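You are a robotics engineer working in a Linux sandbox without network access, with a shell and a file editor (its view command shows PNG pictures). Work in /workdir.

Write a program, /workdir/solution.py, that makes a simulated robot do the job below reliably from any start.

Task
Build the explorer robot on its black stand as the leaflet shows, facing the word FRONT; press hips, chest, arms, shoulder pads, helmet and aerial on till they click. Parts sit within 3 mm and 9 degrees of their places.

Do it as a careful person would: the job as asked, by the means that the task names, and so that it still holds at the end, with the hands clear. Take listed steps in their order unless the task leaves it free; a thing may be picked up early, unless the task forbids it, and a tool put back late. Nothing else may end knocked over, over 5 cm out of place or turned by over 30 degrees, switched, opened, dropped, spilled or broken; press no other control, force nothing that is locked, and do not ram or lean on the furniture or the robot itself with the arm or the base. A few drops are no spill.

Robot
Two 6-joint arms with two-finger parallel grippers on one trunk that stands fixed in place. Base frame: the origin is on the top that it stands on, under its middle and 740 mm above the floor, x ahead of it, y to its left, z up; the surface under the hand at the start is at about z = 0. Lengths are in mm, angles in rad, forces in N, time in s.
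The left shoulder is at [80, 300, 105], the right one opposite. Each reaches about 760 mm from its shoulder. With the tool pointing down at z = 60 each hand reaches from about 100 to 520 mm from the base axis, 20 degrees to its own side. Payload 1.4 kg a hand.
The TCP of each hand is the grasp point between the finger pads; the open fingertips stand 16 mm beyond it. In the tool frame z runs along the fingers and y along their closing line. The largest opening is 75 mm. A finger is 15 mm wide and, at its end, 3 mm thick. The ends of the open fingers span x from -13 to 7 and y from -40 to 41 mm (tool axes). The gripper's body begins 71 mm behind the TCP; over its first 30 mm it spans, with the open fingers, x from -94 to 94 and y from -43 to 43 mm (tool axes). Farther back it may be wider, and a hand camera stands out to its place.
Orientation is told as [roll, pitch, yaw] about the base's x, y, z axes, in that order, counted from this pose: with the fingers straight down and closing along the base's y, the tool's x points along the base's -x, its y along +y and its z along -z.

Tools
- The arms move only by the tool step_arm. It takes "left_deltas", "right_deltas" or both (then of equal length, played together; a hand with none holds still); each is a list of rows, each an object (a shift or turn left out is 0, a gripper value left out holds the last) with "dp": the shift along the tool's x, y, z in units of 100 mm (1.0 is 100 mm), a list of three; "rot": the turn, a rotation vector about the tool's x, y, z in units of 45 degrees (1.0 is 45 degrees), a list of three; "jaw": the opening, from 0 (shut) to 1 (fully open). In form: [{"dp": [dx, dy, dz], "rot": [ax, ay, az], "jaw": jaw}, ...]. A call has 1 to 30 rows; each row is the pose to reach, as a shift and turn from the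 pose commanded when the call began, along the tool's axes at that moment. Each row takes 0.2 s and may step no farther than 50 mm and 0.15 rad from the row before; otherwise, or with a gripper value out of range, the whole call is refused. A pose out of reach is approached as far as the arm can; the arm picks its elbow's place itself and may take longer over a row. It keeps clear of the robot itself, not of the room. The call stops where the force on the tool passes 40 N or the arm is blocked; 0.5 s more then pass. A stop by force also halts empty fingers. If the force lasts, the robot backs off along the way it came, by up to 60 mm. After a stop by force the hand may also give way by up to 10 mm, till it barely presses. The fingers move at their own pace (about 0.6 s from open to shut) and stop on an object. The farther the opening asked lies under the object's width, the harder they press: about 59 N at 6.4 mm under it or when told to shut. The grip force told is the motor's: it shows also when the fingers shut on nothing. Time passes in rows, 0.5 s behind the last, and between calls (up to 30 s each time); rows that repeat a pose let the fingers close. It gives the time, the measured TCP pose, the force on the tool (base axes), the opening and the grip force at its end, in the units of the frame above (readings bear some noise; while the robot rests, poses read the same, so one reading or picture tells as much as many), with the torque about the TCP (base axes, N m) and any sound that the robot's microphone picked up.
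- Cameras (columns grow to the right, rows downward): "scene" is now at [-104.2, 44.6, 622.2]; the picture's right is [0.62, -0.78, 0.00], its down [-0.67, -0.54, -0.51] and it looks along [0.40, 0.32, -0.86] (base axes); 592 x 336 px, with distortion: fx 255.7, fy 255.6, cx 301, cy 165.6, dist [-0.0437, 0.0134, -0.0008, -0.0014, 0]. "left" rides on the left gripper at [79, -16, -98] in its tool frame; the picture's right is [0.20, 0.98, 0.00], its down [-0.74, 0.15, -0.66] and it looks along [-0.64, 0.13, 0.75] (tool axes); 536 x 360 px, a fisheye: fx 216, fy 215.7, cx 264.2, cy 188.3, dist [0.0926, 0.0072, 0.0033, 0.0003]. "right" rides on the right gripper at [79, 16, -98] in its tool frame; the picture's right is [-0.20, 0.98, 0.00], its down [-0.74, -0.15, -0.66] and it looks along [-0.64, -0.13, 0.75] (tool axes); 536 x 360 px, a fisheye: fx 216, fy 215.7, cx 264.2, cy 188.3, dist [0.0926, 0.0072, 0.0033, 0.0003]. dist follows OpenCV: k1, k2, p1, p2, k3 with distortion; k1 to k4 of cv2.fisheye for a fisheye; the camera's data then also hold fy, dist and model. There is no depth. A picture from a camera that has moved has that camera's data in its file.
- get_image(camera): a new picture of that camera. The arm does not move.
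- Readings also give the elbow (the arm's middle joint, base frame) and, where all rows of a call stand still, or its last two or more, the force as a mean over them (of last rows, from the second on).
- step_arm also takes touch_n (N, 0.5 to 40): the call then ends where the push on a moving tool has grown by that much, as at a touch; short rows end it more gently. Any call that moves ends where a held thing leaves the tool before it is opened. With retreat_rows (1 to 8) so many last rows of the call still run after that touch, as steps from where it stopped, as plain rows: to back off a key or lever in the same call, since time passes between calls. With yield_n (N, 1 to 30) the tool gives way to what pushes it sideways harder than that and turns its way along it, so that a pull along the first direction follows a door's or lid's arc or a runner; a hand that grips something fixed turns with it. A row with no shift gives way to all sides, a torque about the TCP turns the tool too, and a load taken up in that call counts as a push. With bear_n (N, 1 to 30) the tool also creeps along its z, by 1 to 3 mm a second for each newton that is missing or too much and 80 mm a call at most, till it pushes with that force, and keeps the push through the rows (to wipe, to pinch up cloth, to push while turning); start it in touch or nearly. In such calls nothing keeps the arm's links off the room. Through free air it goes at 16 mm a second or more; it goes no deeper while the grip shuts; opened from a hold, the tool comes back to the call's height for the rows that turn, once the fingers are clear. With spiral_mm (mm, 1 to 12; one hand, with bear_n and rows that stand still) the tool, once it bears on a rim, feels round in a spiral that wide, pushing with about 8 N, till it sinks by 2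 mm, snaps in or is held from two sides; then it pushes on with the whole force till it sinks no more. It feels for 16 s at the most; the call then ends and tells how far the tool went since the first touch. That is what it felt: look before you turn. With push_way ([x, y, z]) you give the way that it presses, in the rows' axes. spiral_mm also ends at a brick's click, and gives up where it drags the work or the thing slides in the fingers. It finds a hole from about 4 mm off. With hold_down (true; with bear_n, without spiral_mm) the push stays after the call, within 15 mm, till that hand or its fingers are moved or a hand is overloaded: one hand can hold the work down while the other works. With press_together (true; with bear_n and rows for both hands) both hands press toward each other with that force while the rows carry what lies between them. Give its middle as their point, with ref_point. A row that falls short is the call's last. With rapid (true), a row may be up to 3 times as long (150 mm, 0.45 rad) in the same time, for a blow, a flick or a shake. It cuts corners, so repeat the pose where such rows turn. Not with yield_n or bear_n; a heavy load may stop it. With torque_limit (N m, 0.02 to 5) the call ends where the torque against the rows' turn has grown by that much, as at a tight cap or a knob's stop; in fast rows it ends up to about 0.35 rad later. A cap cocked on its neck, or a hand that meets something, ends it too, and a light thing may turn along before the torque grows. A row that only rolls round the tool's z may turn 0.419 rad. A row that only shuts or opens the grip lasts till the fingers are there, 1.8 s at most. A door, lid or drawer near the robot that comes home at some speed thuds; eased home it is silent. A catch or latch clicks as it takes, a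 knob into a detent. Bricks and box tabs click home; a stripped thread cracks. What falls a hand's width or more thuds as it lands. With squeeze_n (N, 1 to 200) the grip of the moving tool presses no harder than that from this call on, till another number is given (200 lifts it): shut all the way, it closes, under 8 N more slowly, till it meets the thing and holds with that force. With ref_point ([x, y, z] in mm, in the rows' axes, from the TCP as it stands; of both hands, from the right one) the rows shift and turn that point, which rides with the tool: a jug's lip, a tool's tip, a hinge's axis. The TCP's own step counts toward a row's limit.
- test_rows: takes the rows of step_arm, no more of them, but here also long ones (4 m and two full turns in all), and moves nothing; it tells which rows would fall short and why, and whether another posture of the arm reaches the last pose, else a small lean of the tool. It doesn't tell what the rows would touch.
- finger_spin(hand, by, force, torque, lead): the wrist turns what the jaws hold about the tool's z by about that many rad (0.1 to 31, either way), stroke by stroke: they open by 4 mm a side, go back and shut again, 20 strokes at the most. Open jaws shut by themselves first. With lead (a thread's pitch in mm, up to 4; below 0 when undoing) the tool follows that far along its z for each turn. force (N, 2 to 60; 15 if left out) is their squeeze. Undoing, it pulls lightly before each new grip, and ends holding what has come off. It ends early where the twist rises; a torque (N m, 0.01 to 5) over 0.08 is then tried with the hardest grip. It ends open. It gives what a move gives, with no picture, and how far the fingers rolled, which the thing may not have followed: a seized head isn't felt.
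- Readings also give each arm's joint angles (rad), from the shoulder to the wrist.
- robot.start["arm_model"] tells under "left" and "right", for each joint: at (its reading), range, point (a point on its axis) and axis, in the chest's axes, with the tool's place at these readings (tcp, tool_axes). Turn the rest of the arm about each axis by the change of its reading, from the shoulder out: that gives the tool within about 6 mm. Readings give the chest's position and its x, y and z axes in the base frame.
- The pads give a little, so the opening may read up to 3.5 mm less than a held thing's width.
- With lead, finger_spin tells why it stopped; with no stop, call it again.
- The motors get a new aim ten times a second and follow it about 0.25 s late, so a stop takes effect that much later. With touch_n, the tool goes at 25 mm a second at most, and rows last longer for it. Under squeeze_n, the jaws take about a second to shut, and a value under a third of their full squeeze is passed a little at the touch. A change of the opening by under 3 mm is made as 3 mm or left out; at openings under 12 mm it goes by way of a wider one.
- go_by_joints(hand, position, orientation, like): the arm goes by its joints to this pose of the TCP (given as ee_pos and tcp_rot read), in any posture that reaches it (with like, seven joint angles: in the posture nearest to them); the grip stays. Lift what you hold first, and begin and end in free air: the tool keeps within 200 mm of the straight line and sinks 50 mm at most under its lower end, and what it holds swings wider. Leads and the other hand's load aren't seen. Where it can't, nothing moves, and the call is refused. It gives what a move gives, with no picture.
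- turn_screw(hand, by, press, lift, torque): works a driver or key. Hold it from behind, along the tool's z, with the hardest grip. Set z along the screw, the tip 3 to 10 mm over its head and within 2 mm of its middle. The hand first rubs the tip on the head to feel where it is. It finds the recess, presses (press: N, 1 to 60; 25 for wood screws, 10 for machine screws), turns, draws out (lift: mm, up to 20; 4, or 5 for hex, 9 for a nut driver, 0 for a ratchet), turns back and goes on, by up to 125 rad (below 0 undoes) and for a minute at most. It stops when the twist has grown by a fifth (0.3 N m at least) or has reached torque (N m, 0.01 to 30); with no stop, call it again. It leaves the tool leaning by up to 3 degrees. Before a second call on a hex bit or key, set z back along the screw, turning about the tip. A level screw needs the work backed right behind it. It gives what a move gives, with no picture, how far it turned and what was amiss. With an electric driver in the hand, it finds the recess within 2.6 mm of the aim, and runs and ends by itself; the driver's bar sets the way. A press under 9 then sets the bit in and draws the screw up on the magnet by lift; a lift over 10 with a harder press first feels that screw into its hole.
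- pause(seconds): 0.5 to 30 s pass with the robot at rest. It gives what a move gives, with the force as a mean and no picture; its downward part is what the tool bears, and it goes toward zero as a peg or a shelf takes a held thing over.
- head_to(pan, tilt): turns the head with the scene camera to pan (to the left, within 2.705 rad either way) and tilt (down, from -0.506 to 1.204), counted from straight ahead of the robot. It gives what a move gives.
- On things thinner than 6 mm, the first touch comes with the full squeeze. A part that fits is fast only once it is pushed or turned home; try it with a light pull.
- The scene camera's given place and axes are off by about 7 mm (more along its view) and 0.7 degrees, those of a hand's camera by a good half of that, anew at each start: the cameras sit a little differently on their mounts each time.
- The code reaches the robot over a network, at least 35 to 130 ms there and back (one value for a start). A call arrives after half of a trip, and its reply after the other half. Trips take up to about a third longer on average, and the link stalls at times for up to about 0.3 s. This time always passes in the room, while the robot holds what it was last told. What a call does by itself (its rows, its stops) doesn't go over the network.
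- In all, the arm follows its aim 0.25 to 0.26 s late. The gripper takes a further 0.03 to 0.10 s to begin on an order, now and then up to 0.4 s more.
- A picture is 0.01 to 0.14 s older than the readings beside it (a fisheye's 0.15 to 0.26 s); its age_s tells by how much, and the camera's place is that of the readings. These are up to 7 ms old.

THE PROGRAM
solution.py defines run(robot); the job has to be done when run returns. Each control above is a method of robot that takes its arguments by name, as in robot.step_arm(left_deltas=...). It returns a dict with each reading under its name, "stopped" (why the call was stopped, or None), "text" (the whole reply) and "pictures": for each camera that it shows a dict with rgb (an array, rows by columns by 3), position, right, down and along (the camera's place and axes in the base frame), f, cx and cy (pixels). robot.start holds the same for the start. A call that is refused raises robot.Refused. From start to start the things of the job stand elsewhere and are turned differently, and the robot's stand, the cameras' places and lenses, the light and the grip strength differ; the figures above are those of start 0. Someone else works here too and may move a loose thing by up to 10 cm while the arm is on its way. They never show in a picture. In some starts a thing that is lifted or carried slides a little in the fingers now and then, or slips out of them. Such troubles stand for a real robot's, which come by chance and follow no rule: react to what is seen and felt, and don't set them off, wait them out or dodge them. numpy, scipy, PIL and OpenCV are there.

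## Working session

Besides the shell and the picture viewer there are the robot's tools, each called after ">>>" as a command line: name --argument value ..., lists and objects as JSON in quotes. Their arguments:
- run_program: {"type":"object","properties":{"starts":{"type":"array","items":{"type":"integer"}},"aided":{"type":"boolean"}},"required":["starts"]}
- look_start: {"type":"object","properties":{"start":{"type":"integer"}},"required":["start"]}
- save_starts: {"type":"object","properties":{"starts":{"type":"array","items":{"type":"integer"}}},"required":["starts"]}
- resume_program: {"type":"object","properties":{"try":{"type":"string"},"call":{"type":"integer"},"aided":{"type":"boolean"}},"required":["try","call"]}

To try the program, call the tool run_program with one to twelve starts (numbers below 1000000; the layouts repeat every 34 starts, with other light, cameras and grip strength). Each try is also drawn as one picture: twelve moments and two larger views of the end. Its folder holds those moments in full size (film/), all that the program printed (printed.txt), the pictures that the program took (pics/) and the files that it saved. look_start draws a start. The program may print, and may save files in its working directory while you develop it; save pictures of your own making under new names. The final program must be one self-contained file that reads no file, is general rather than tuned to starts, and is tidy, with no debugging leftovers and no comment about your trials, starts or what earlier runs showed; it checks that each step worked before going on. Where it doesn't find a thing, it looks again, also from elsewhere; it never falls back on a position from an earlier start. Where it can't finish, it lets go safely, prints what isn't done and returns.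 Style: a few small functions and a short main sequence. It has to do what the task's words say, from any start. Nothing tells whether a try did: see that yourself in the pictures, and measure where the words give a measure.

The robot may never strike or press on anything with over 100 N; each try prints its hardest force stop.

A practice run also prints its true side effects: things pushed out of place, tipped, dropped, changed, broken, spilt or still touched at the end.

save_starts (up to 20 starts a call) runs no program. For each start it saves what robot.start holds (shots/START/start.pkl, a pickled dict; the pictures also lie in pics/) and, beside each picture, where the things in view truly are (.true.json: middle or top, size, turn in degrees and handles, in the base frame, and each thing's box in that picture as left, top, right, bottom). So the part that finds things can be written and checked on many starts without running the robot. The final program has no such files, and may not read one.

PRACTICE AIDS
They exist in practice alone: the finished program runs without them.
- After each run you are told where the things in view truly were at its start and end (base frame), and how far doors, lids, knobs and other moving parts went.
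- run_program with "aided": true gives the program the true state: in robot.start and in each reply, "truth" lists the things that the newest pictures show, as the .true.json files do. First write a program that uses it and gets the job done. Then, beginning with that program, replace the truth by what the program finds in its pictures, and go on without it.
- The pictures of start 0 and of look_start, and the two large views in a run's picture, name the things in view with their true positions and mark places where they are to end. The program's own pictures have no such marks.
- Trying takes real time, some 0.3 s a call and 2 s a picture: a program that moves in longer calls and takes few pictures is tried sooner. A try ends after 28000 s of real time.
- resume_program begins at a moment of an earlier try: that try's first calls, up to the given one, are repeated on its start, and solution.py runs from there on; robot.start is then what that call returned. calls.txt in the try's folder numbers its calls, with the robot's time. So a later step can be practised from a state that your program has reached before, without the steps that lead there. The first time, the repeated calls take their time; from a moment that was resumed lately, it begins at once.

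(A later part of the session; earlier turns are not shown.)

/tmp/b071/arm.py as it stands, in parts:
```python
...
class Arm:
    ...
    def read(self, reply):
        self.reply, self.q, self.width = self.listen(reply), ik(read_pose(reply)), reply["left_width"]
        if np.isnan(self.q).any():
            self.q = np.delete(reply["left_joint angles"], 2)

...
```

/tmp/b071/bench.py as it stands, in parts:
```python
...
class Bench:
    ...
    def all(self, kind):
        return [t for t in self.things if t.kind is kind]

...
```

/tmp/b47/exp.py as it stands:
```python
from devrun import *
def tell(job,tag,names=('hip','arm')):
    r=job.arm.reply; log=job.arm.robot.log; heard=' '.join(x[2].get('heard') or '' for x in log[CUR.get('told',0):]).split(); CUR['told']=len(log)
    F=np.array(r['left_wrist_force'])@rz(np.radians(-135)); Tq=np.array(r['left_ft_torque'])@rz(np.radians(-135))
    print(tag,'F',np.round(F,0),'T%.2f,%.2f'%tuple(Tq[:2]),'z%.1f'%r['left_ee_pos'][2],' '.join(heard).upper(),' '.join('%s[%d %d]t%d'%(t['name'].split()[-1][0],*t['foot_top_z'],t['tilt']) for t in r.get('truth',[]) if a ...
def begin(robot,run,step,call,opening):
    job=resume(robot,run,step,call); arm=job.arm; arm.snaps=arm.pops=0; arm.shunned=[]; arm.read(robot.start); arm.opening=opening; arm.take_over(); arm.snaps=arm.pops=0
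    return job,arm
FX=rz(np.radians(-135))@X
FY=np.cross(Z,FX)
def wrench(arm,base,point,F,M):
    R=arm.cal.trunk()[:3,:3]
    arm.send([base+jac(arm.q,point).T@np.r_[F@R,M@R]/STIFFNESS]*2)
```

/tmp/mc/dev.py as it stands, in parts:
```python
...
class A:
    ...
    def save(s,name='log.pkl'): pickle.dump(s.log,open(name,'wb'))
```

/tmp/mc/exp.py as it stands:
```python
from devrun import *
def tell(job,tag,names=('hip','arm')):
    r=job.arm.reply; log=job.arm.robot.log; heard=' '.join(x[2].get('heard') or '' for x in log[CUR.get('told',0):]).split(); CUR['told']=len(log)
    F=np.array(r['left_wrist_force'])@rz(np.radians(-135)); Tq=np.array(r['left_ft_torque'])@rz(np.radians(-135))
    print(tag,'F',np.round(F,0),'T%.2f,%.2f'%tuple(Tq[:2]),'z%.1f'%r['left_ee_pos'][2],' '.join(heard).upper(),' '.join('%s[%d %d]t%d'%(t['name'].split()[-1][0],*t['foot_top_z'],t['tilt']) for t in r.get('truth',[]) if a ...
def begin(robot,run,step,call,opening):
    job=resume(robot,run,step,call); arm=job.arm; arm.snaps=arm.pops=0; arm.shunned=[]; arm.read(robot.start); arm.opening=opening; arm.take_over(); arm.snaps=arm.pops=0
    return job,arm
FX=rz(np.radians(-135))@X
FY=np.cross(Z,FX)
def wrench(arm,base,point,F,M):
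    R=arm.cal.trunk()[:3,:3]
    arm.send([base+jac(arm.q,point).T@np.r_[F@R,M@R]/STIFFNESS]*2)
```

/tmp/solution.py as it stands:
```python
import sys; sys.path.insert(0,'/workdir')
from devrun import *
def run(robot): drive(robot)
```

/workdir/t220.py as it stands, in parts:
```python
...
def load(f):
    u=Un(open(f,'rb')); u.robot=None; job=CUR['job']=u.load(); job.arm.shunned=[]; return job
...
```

```bash
cd /workdir && cmp solution.py /tmp/solution_073.py && ls runs/073_start739260 runs/073_start739260/film | head -30 && cat runs/073_start739260/printed.txt | tail -15; tail -5 runs/073_start739260/calls.txt
```

```text
runs/073_start739260:
calls.txt
film
film.png
pics
printed.txt
solution.py

runs/073_start739260/film:
00_0s.png
01_67s.png
02_137s.png
03_207s.png
04_334s.png
05_489s.png
06_765s.png
07_1089s.png
08_1351s.png
09_1591s.png
10_1971s.png
11_2280s.png
step 11: stopped in row 24 (left hand): the held thing left the tool; the commanded pose is now the measured one
step 18: the aerial cannot be brought to its place
step 18: the aerial cannot be brought to its place
step 18: the aerial cannot be brought to its place
step 18: the aerial cannot be brought to its place
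step 18: the aerial cannot be brought to its place
step 18: the aerial cannot be brought to its place
step 18: the aerial cannot be brought to its place
step 18: the aerial cannot be brought to its place
step 18: the aerial cannot be brought to its place
step 18: the aerial cannot be brought to its place
step 18: the aerial cannot be brought to its place
step 18: the aerial cannot be brought to its place
not mounted: aerial, lantern, flag
951 2250.3 s step_arm
952 2250.4 s get_image
953 2257.3 s step_arm
954 2257.4 s get_image
955 2279.9 s step_arm
```

View /workdir/runs/073_start739260/film.png

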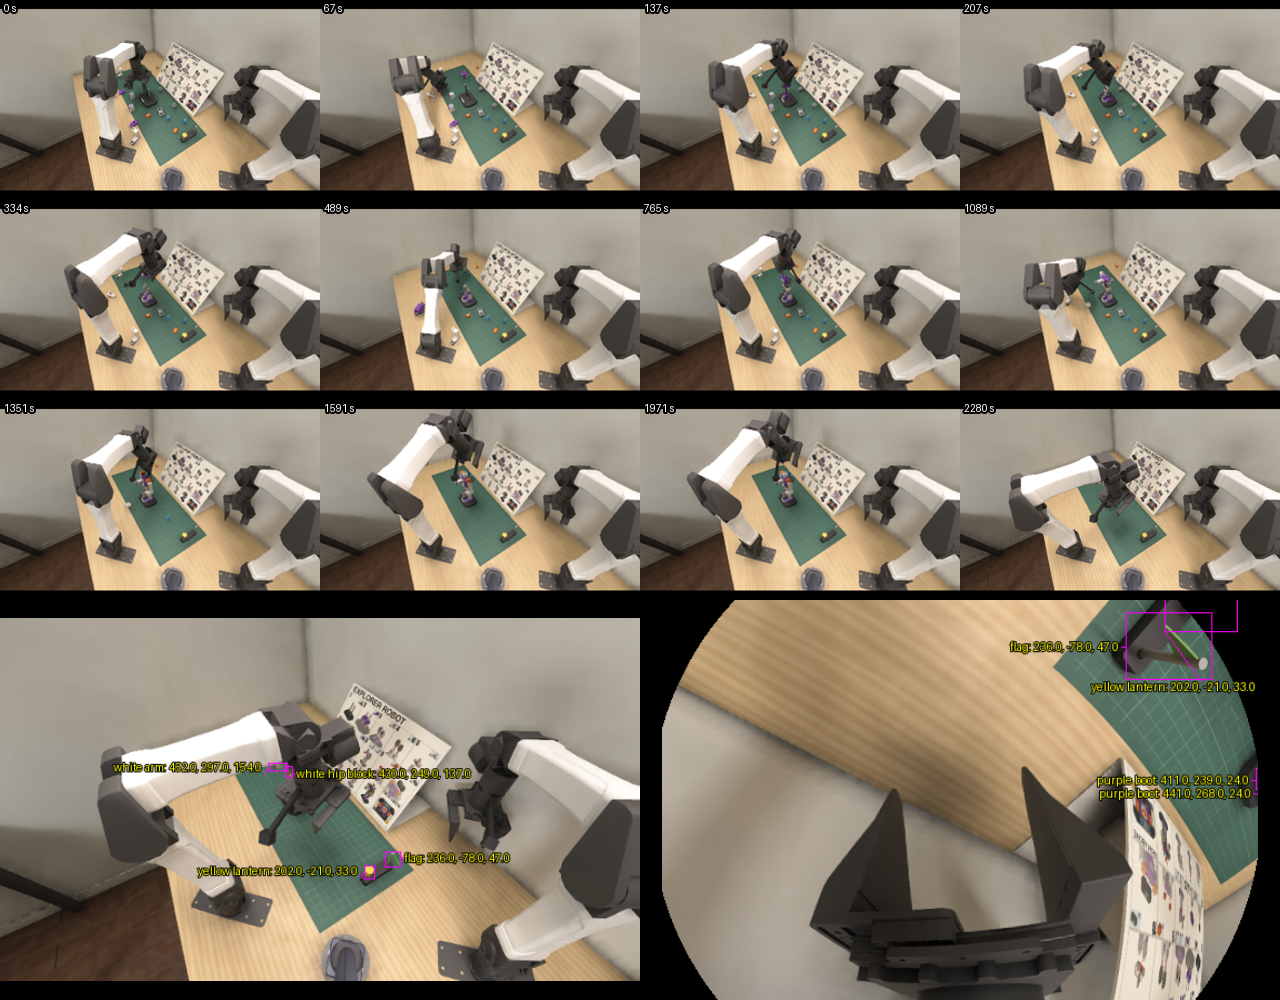

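```bash
cd /workdir && for s in 646557 229722 325564 571249 347280 545578 79299 739260; do echo $s $(ls runs/073_start$s/pics | grep png | tail -4); done; python3 - <<'EOF'
import glob, json, numpy as np
from PIL import Image, ImageDraw
starts = [646557, 229722, 325564, 571249, 347280, 545578, 79299]
W = Image.new('RGB', (536 * 3, 360 * 5), 'white')
k = 0
for s in starts:
    f = sorted(glob.glob(f'runs/073_start{s}/pics/*left.png'), key=lambda p: int(p.split('/')[-1].split('_')[0]))
    print(s, len(f), f[-3:])
f = sorted(glob.glob(f'runs/073_start646557/pics/*.json'))[-1]
print(open(f).read()[:600])
EOF
```

```text
646557 894_left.png 898_left.png 901_left.png 903_left.png
229722 988_left.png 990_left.png 995_left.png 998_left.png
325564 650_left.png 654_left.png 656_left.png 658_left.png
571249 601_left.png 605_left.png 608_left.png 610_left.png
347280 717_left.png 721_left.png 723_left.png 725_left.png
545578 640_left.png 644_left.png 646_left.png 648_left.png
79299 959_left.png 963_left.png 966_left.png 968_left.png
739260 993_left.png 995_left.png 997_left.png 999_left.png
646557 296 ['runs/073_start646557/pics/898_left.png', 'runs/073_start646557/pics/901_left.png', 'runs/073_start646557/pics/903_left.png']
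229722 454 ['runs/073_start229722/pics/1468_left.png', 'runs/073_start229722/pics/1470_left.png', 'runs/073_start229722/pics/1472_left.png']
325564 167 ['runs/073_start325564/pics/654_left.png', 'runs/073_start325564/pics/656_left.png', 'runs/073_start325564/pics/658_left.png']
571249 164 ['runs/073_start571249/pics/605_left.png', 'runs/073_start571249/pics/608_left.png', 'runs/073_start571249/pics/610_left.png']
347280 195 ['runs/073_start347280/pics/721_left.png', 'runs/073_start347280/pics/723_left.png', 'runs/073_start347280/pics/725_left.png']
545578 171 ['runs/073_start545578/pics/644_left.png', 'runs/073_start545578/pics/646_left.png', 'runs/073_start545578/pics/648_left.png']
79299 290 ['runs/073_start79299/pics/963_left.png', 'runs/073_start79299/pics/966_left.png', 'runs/073_start79299/pics/968_left.png']
{"position": [306.8, 325.4, 287.2], "right": [-0.3145, 0.9381, -0.1447], "down": [0.1036, 0.1855, 0.9772], "along": [0.9436, 0.2923, -0.1555], "f": 216.0, "cx": 264.2, "cy": 188.3, "fy": 215.7, "dist": [0.0926, 0.0072, 0.0033, 0.0003], "model": "fisheye", "age_s": 0.204}
```

View /workdir/runs/073_start229722/film.png

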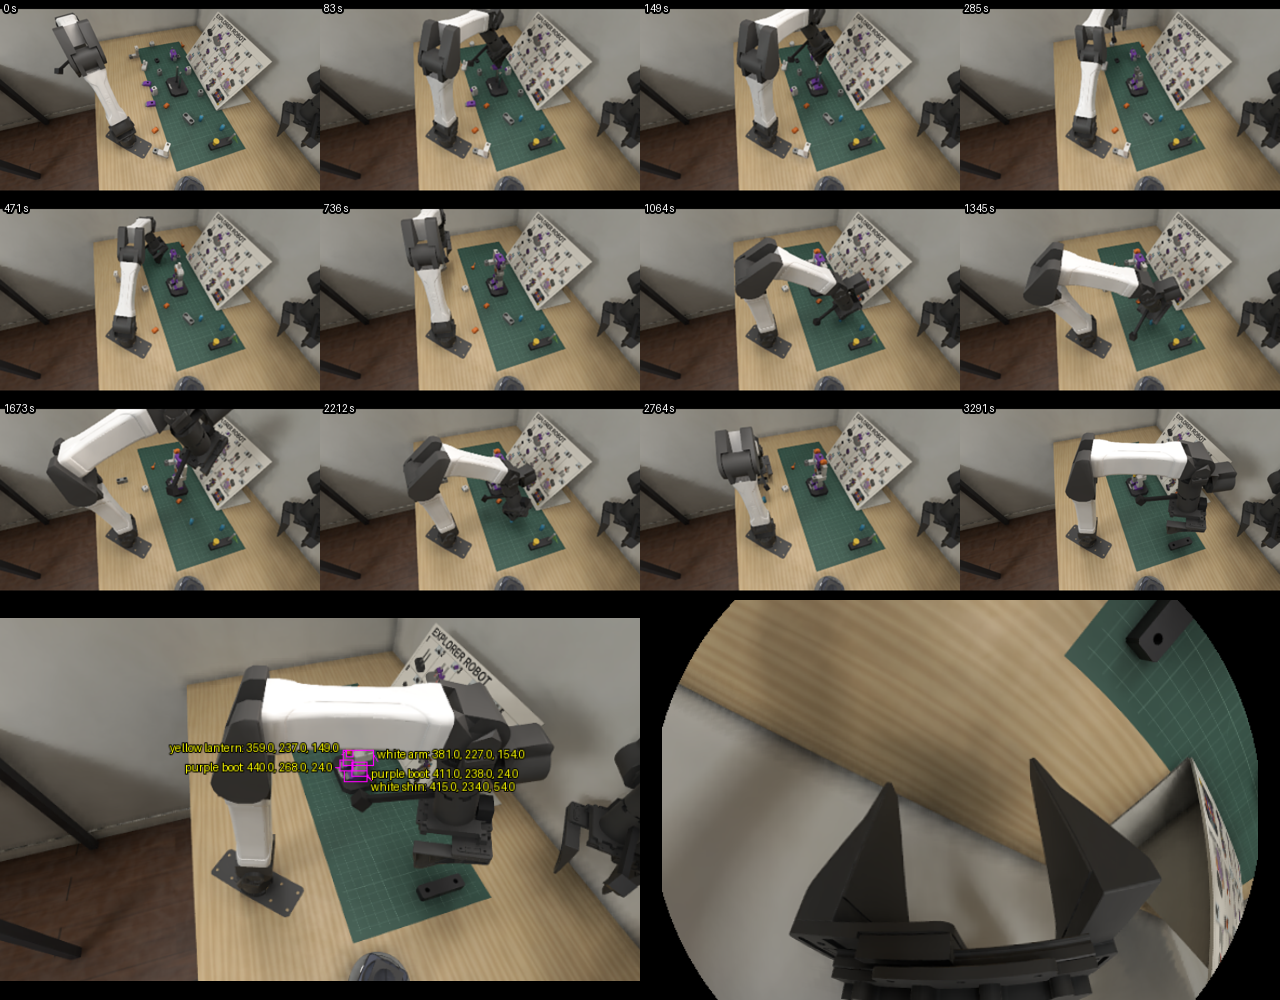

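```bash
cd /workdir && python3 - <<'EOF'
import glob, json, numpy as np, cv2
from PIL import Image, ImageDraw
starts = [646557, 229722, 325564, 571249, 347280, 545578, 79299]
def proj(c, P):
    R = np.array([c['right'], c['down'], c['along']]); p = (np.array(P) - c['position']) @ R.T
    if (p[:, 2] < 20).any(): return None
    K = np.array([[c['f'], 0, c['cx']], [0, c['fy'], c['cy']], [0, 0, 1.]])
    return cv2.fisheye.distortPoints((p[:, :2] / p[:, 2:])[None], K, np.array(c['dist']))[0]
S = 260
W = Image.new('RGB', (S * 7, S * 4), 'white')
for i, s in enumerate(starts):
    fs = sorted(glob.glob(f'runs/073_start{s}/pics/*left.png'), key=lambda p: int(p.split('/')[-1].split('_')[0]))[::-1]
    got, last = 0, None
    for f in fs[:40]:
        c = json.load(open(f[:-4] + '.json'))
        uv = proj(c, [[435, 245, 270], [435, 245, 140]])
        if uv is None or not (0 < uv[0, 0] < 536 and 0 < uv[0, 1] < 360): continue
        if last is not None and np.linalg.norm(np.array(c['position']) - last) < 40: continue
        last = np.array(c['position'])
        m = uv.mean(0); r = max(60, np.linalg.norm(uv[0] - uv[1]) * .75)
        im = Image.open(f).convert('RGB').crop((int(m[0] - r), int(m[1] - r), int(m[0] + r), int(m[1] + r))).resize((S, S), Image.LANCZOS)
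        ImageDraw.Draw(im).text((3, 3), f"{s} {f.split('/')[-1][:-9]}", fill='yellow')
        W.paste(im, (i * S, got * S)); got += 1
        if got == 4: break
W.save('v/final7.png')
EOF
```

```text
(no output)
```

View /workdir/v/final7.png

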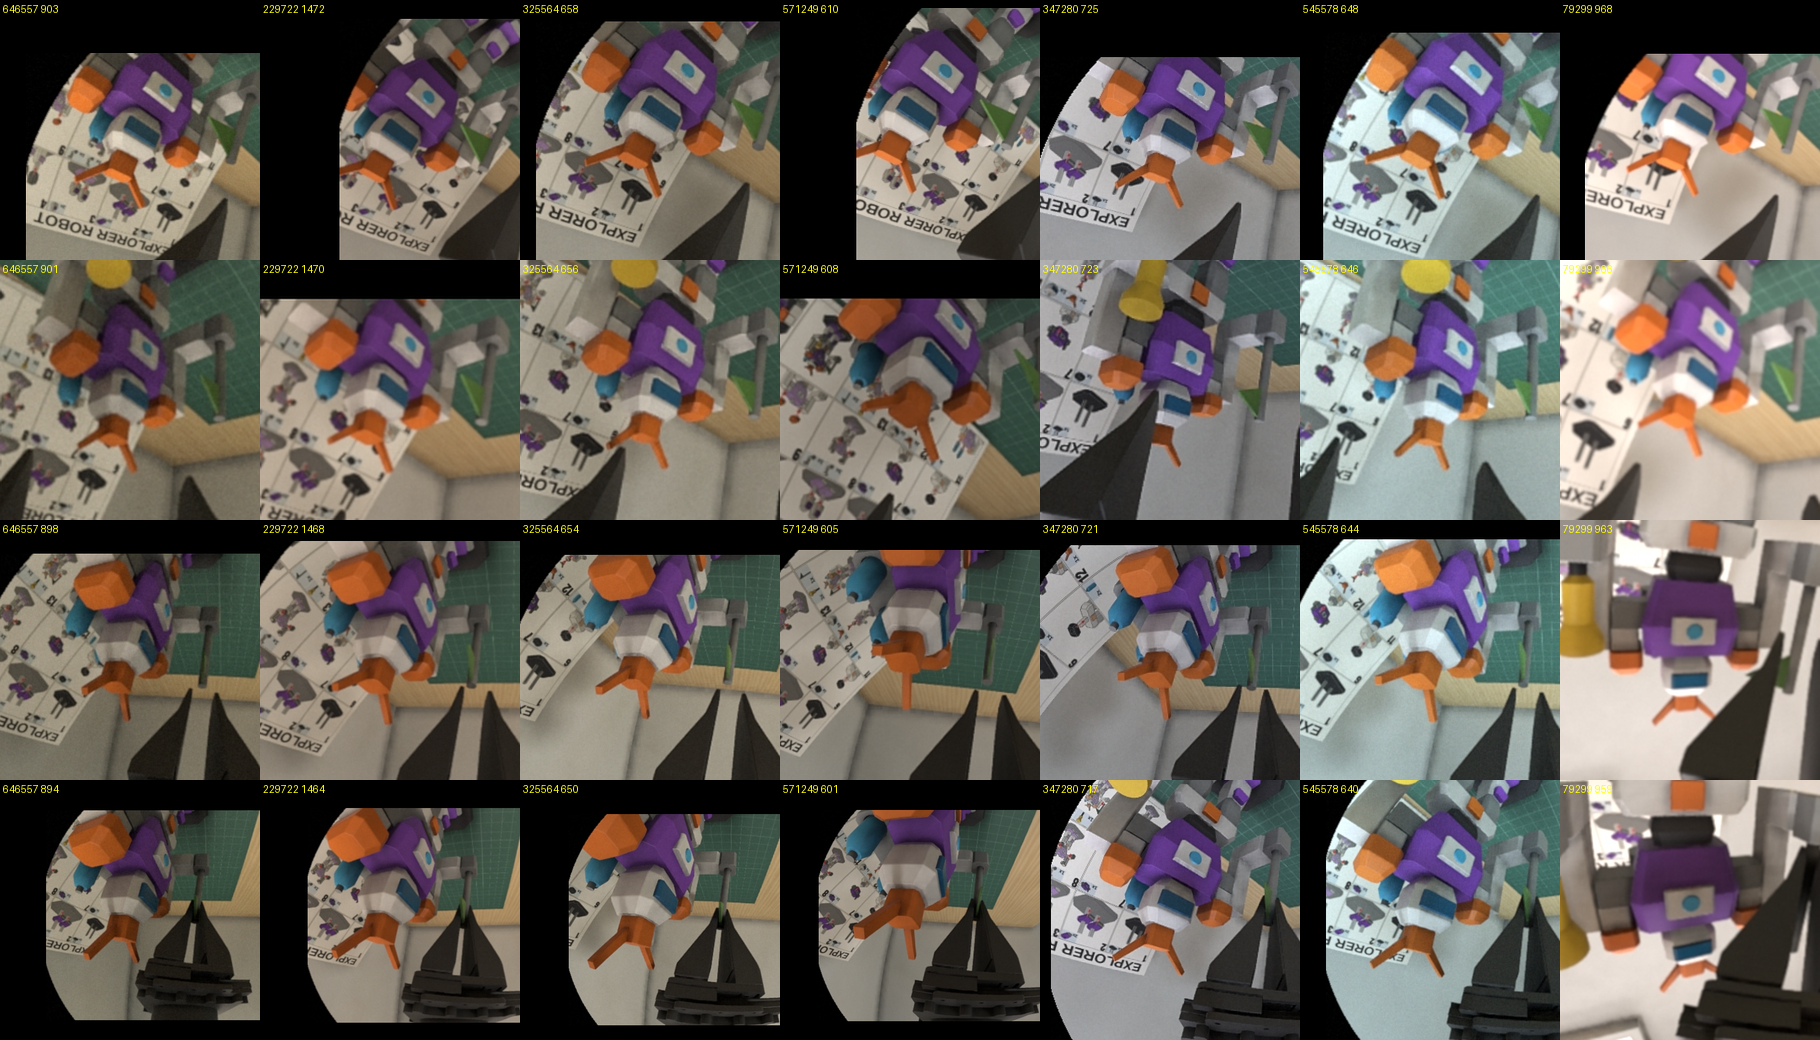

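```bash
cd /workdir && python3 - <<'EOF'
import glob, json, numpy as np, cv2
from PIL import Image, ImageDraw
def proj(c, P):
    R = np.array([c['right'], c['down'], c['along']]); p = (np.array(P, float) - c['position']) @ R.T
    if (p[:, 2] < 20).any(): return None
    K = np.array([[c['f'], 0, c['cx']], [0, c['fy'], c['cy']], [0, 0, 1.]])
    return cv2.fisheye.distortPoints((p[:, :2] / p[:, 2:])[None], K, np.array(c['dist']))[0]
num = lambda p: int(p.split('/')[-1].split('_')[0])
S = 260
starts = [646557, 229722, 325564, 571249, 347280]
W = Image.new('RGB', (S * 5, S * 3), 'white')
for i, s in enumerate(starts):
    fs = sorted(glob.glob(f'runs/073_start{s}/pics/*left.png'), key=num)[-60:]
    rows = []
    for f in fs:
        c = json.load(open(f[:-4] + '.json'))
        uv = proj(c, [[466, 237, 200], [440, 212, 200]])
        if uv is None or not ((uv > 30) & (uv < [500, 330])).all(): continue
        d = np.array(c['position']) - [453, 225, 200]
        rows.append((-(d @ [.5, -.5, .7]) / np.linalg.norm(d), f, uv))
    for j, (_, f, uv) in enumerate(sorted(rows, key=lambda r: r[0])[:3]):
        m = uv.mean(0); r = 60
        im = Image.open(f).convert('RGB').crop((int(m[0] - r), int(m[1] - r), int(m[0] + r), int(m[1] + r))).resize((S, S), Image.LANCZOS)
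        ImageDraw.Draw(im).text((3, 3), f"{s} {num(f)}", fill='yellow')
        W.paste(im, (i * S, j * S))
W.save('v/tanks.png')
fs = sorted(glob.glob('runs/073_start739260/pics/*left.png'), key=num)
rows = []
for f in fs:
    c = json.load(open(f[:-4] + '.json'))
    R = np.array(c['position'])
    if np.hypot(*(R[:2] - [80, 300])) > 480 and R[2] < 200: rows.append(f)
print(len(rows), [num(f) for f in rows])
pick = [rows[int(k)] for k in np.linspace(0, len(rows) - 1, 12)]
W = Image.new('RGB', (402 * 4, 270 * 3), 'white')
for k, f in enumerate(pick):
    im = Image.open(f).convert('RGB').resize((402, 270)); ImageDraw.Draw(im).text((3, 3), str(num(f)), fill='yellow')
    W.paste(im, (k % 4 * 402, k // 4 * 270))
W.save('v/aer.png')
EOF
```

```text
13 [213, 218, 236, 244, 259, 262, 281, 285, 299, 303, 392, 397, 455]
```

View /workdir/v/tanks.png

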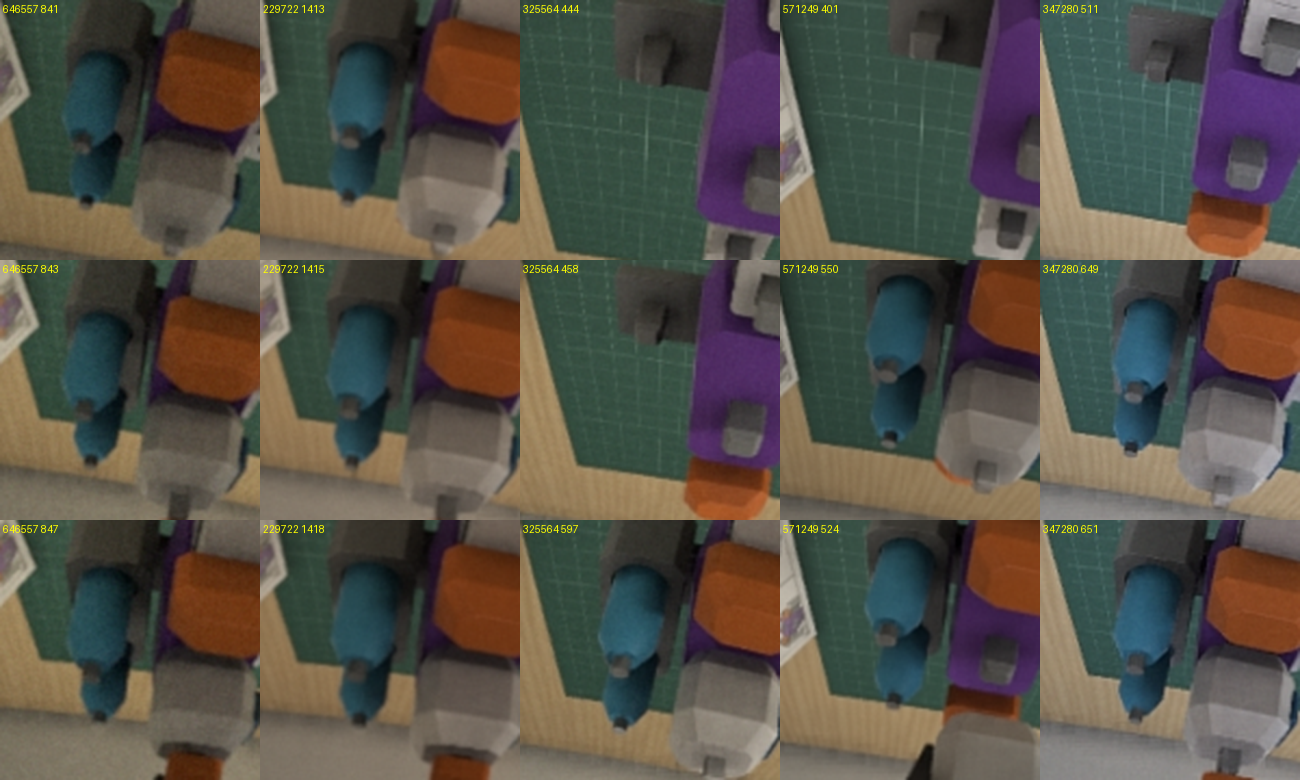

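View /workdir/v/aer.png

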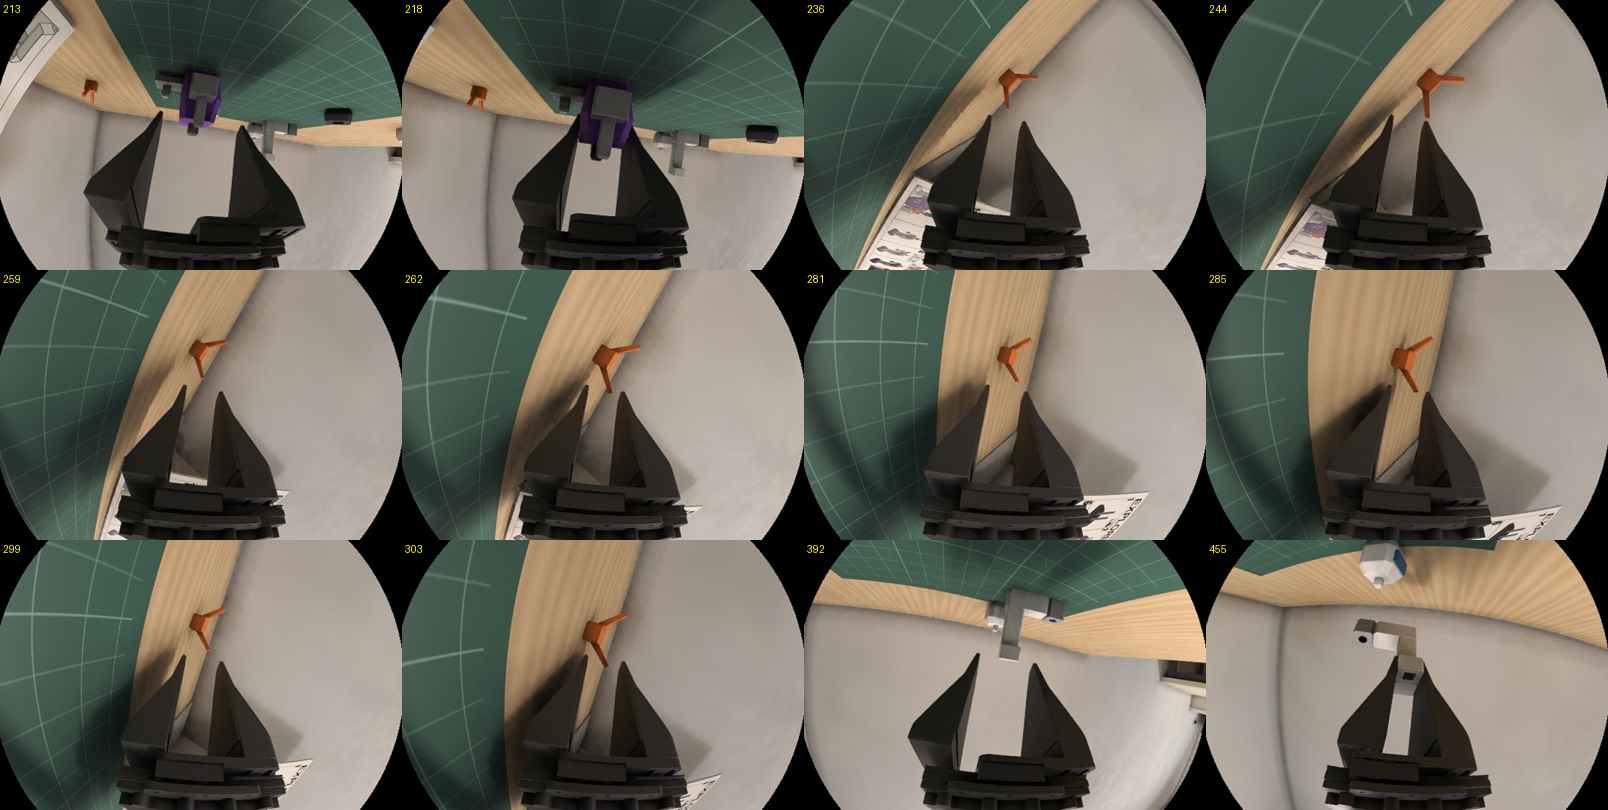

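```bash
cd /workdir && grep -n -i "thigh" solution.py | head; grep -n -A4 "^THIGH" solution.py; python3 - <<'EOF'
import json, glob
for f in sorted(glob.glob('shots/*/pics/*scene*.true.json') + glob.glob('shots/*/*scene*.true.json'))[:1]:
    d = json.load(open(f))
    for t in (d if isinstance(d, list) else d.get('things', d.get('truth', []))):
        if any(k in str(t) for k in ('thigh', 'backpack', 'pad')): print(str(t)[:260])
EOF
grep -n -E "open\(|pickle|DEBUG|note\(|truth|import " solution.py | head -30; cmp solution.py runs/073_start79299/solution.py && echo same-as-tried
```

```text
795:THIGH = Kind("thigh", [("grey", ring(0, 22, 22, 4) + ring(18, 26, 26, 4) + ring(36, 22, 22, 4)), socket(36, 10.3)],
841:    (THIGH, None, (-21, 0, 76), 48, False), (THIGH, None, (21, 0, 76), 48, False),
795:THIGH = Kind("thigh", [("grey", ring(0, 22, 22, 4) + ring(18, 26, 26, 4) + ring(36, 22, 22, 4)), socket(36, 10.3)],
796-             [((0, 0, 18), X, 26, 0), ((0, 0, 18), Y, 26, 0)], turns=4)
797-HIPS = Kind("hips", [("white", block(0, 12, 68, 28, 4) + ring(20, 58.5, 26.4, 4)), ("white", peg(20, 50, 11.6, 2.5)),
798-                     ("orange", block(2, 16.5, 15.6, 6, y=-14.6))],
799-            [((0, -1.8, 10), Y, 31.6, 0), ((0, 0, 33), X, 11.6, 1), ((0, 0, 33), Y, 11.6, 1)])
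{'name': 'grey thigh', 'centre': [486.0, 357.0, 18.0], 'size': [26.0, 26.0, 36.0], 'yaw': 178.0, 'tilt': 0, 'foot_top_z': [0.0, 36.0], 'box': [335, 84, 345, 98]}
{'name': 'grey thigh', 'centre': [411.0, 103.0, 18.0], 'size': [26.0, 26.0, 36.0], 'yaw': -113.0, 'tilt': 0, 'foot_top_z': [0.0, 36.0], 'box': [391, 137, 404, 152]}
{'name': 'grey backpack', 'centre': [200.0, 112.0, 11.0], 'size': [59.0, 24.0, 22.0], 'yaw': -136.0, 'tilt': 0, 'foot_top_z': [0.0, 22.0], 'box': [347, 184, 362, 209]}
11:import copy
12:import itertools
13:from collections import namedtuple
14:from contextlib import suppress
15:from dataclasses import dataclass, replace
16:from functools import cached_property, lru_cache, partial
17:from operator import itemgetter
19:import cv2
20:import numpy as np
21:from scipy.spatial import ConvexHull
22:from scipy.spatial.transform import Rotation as Rot
same-as-tried
```

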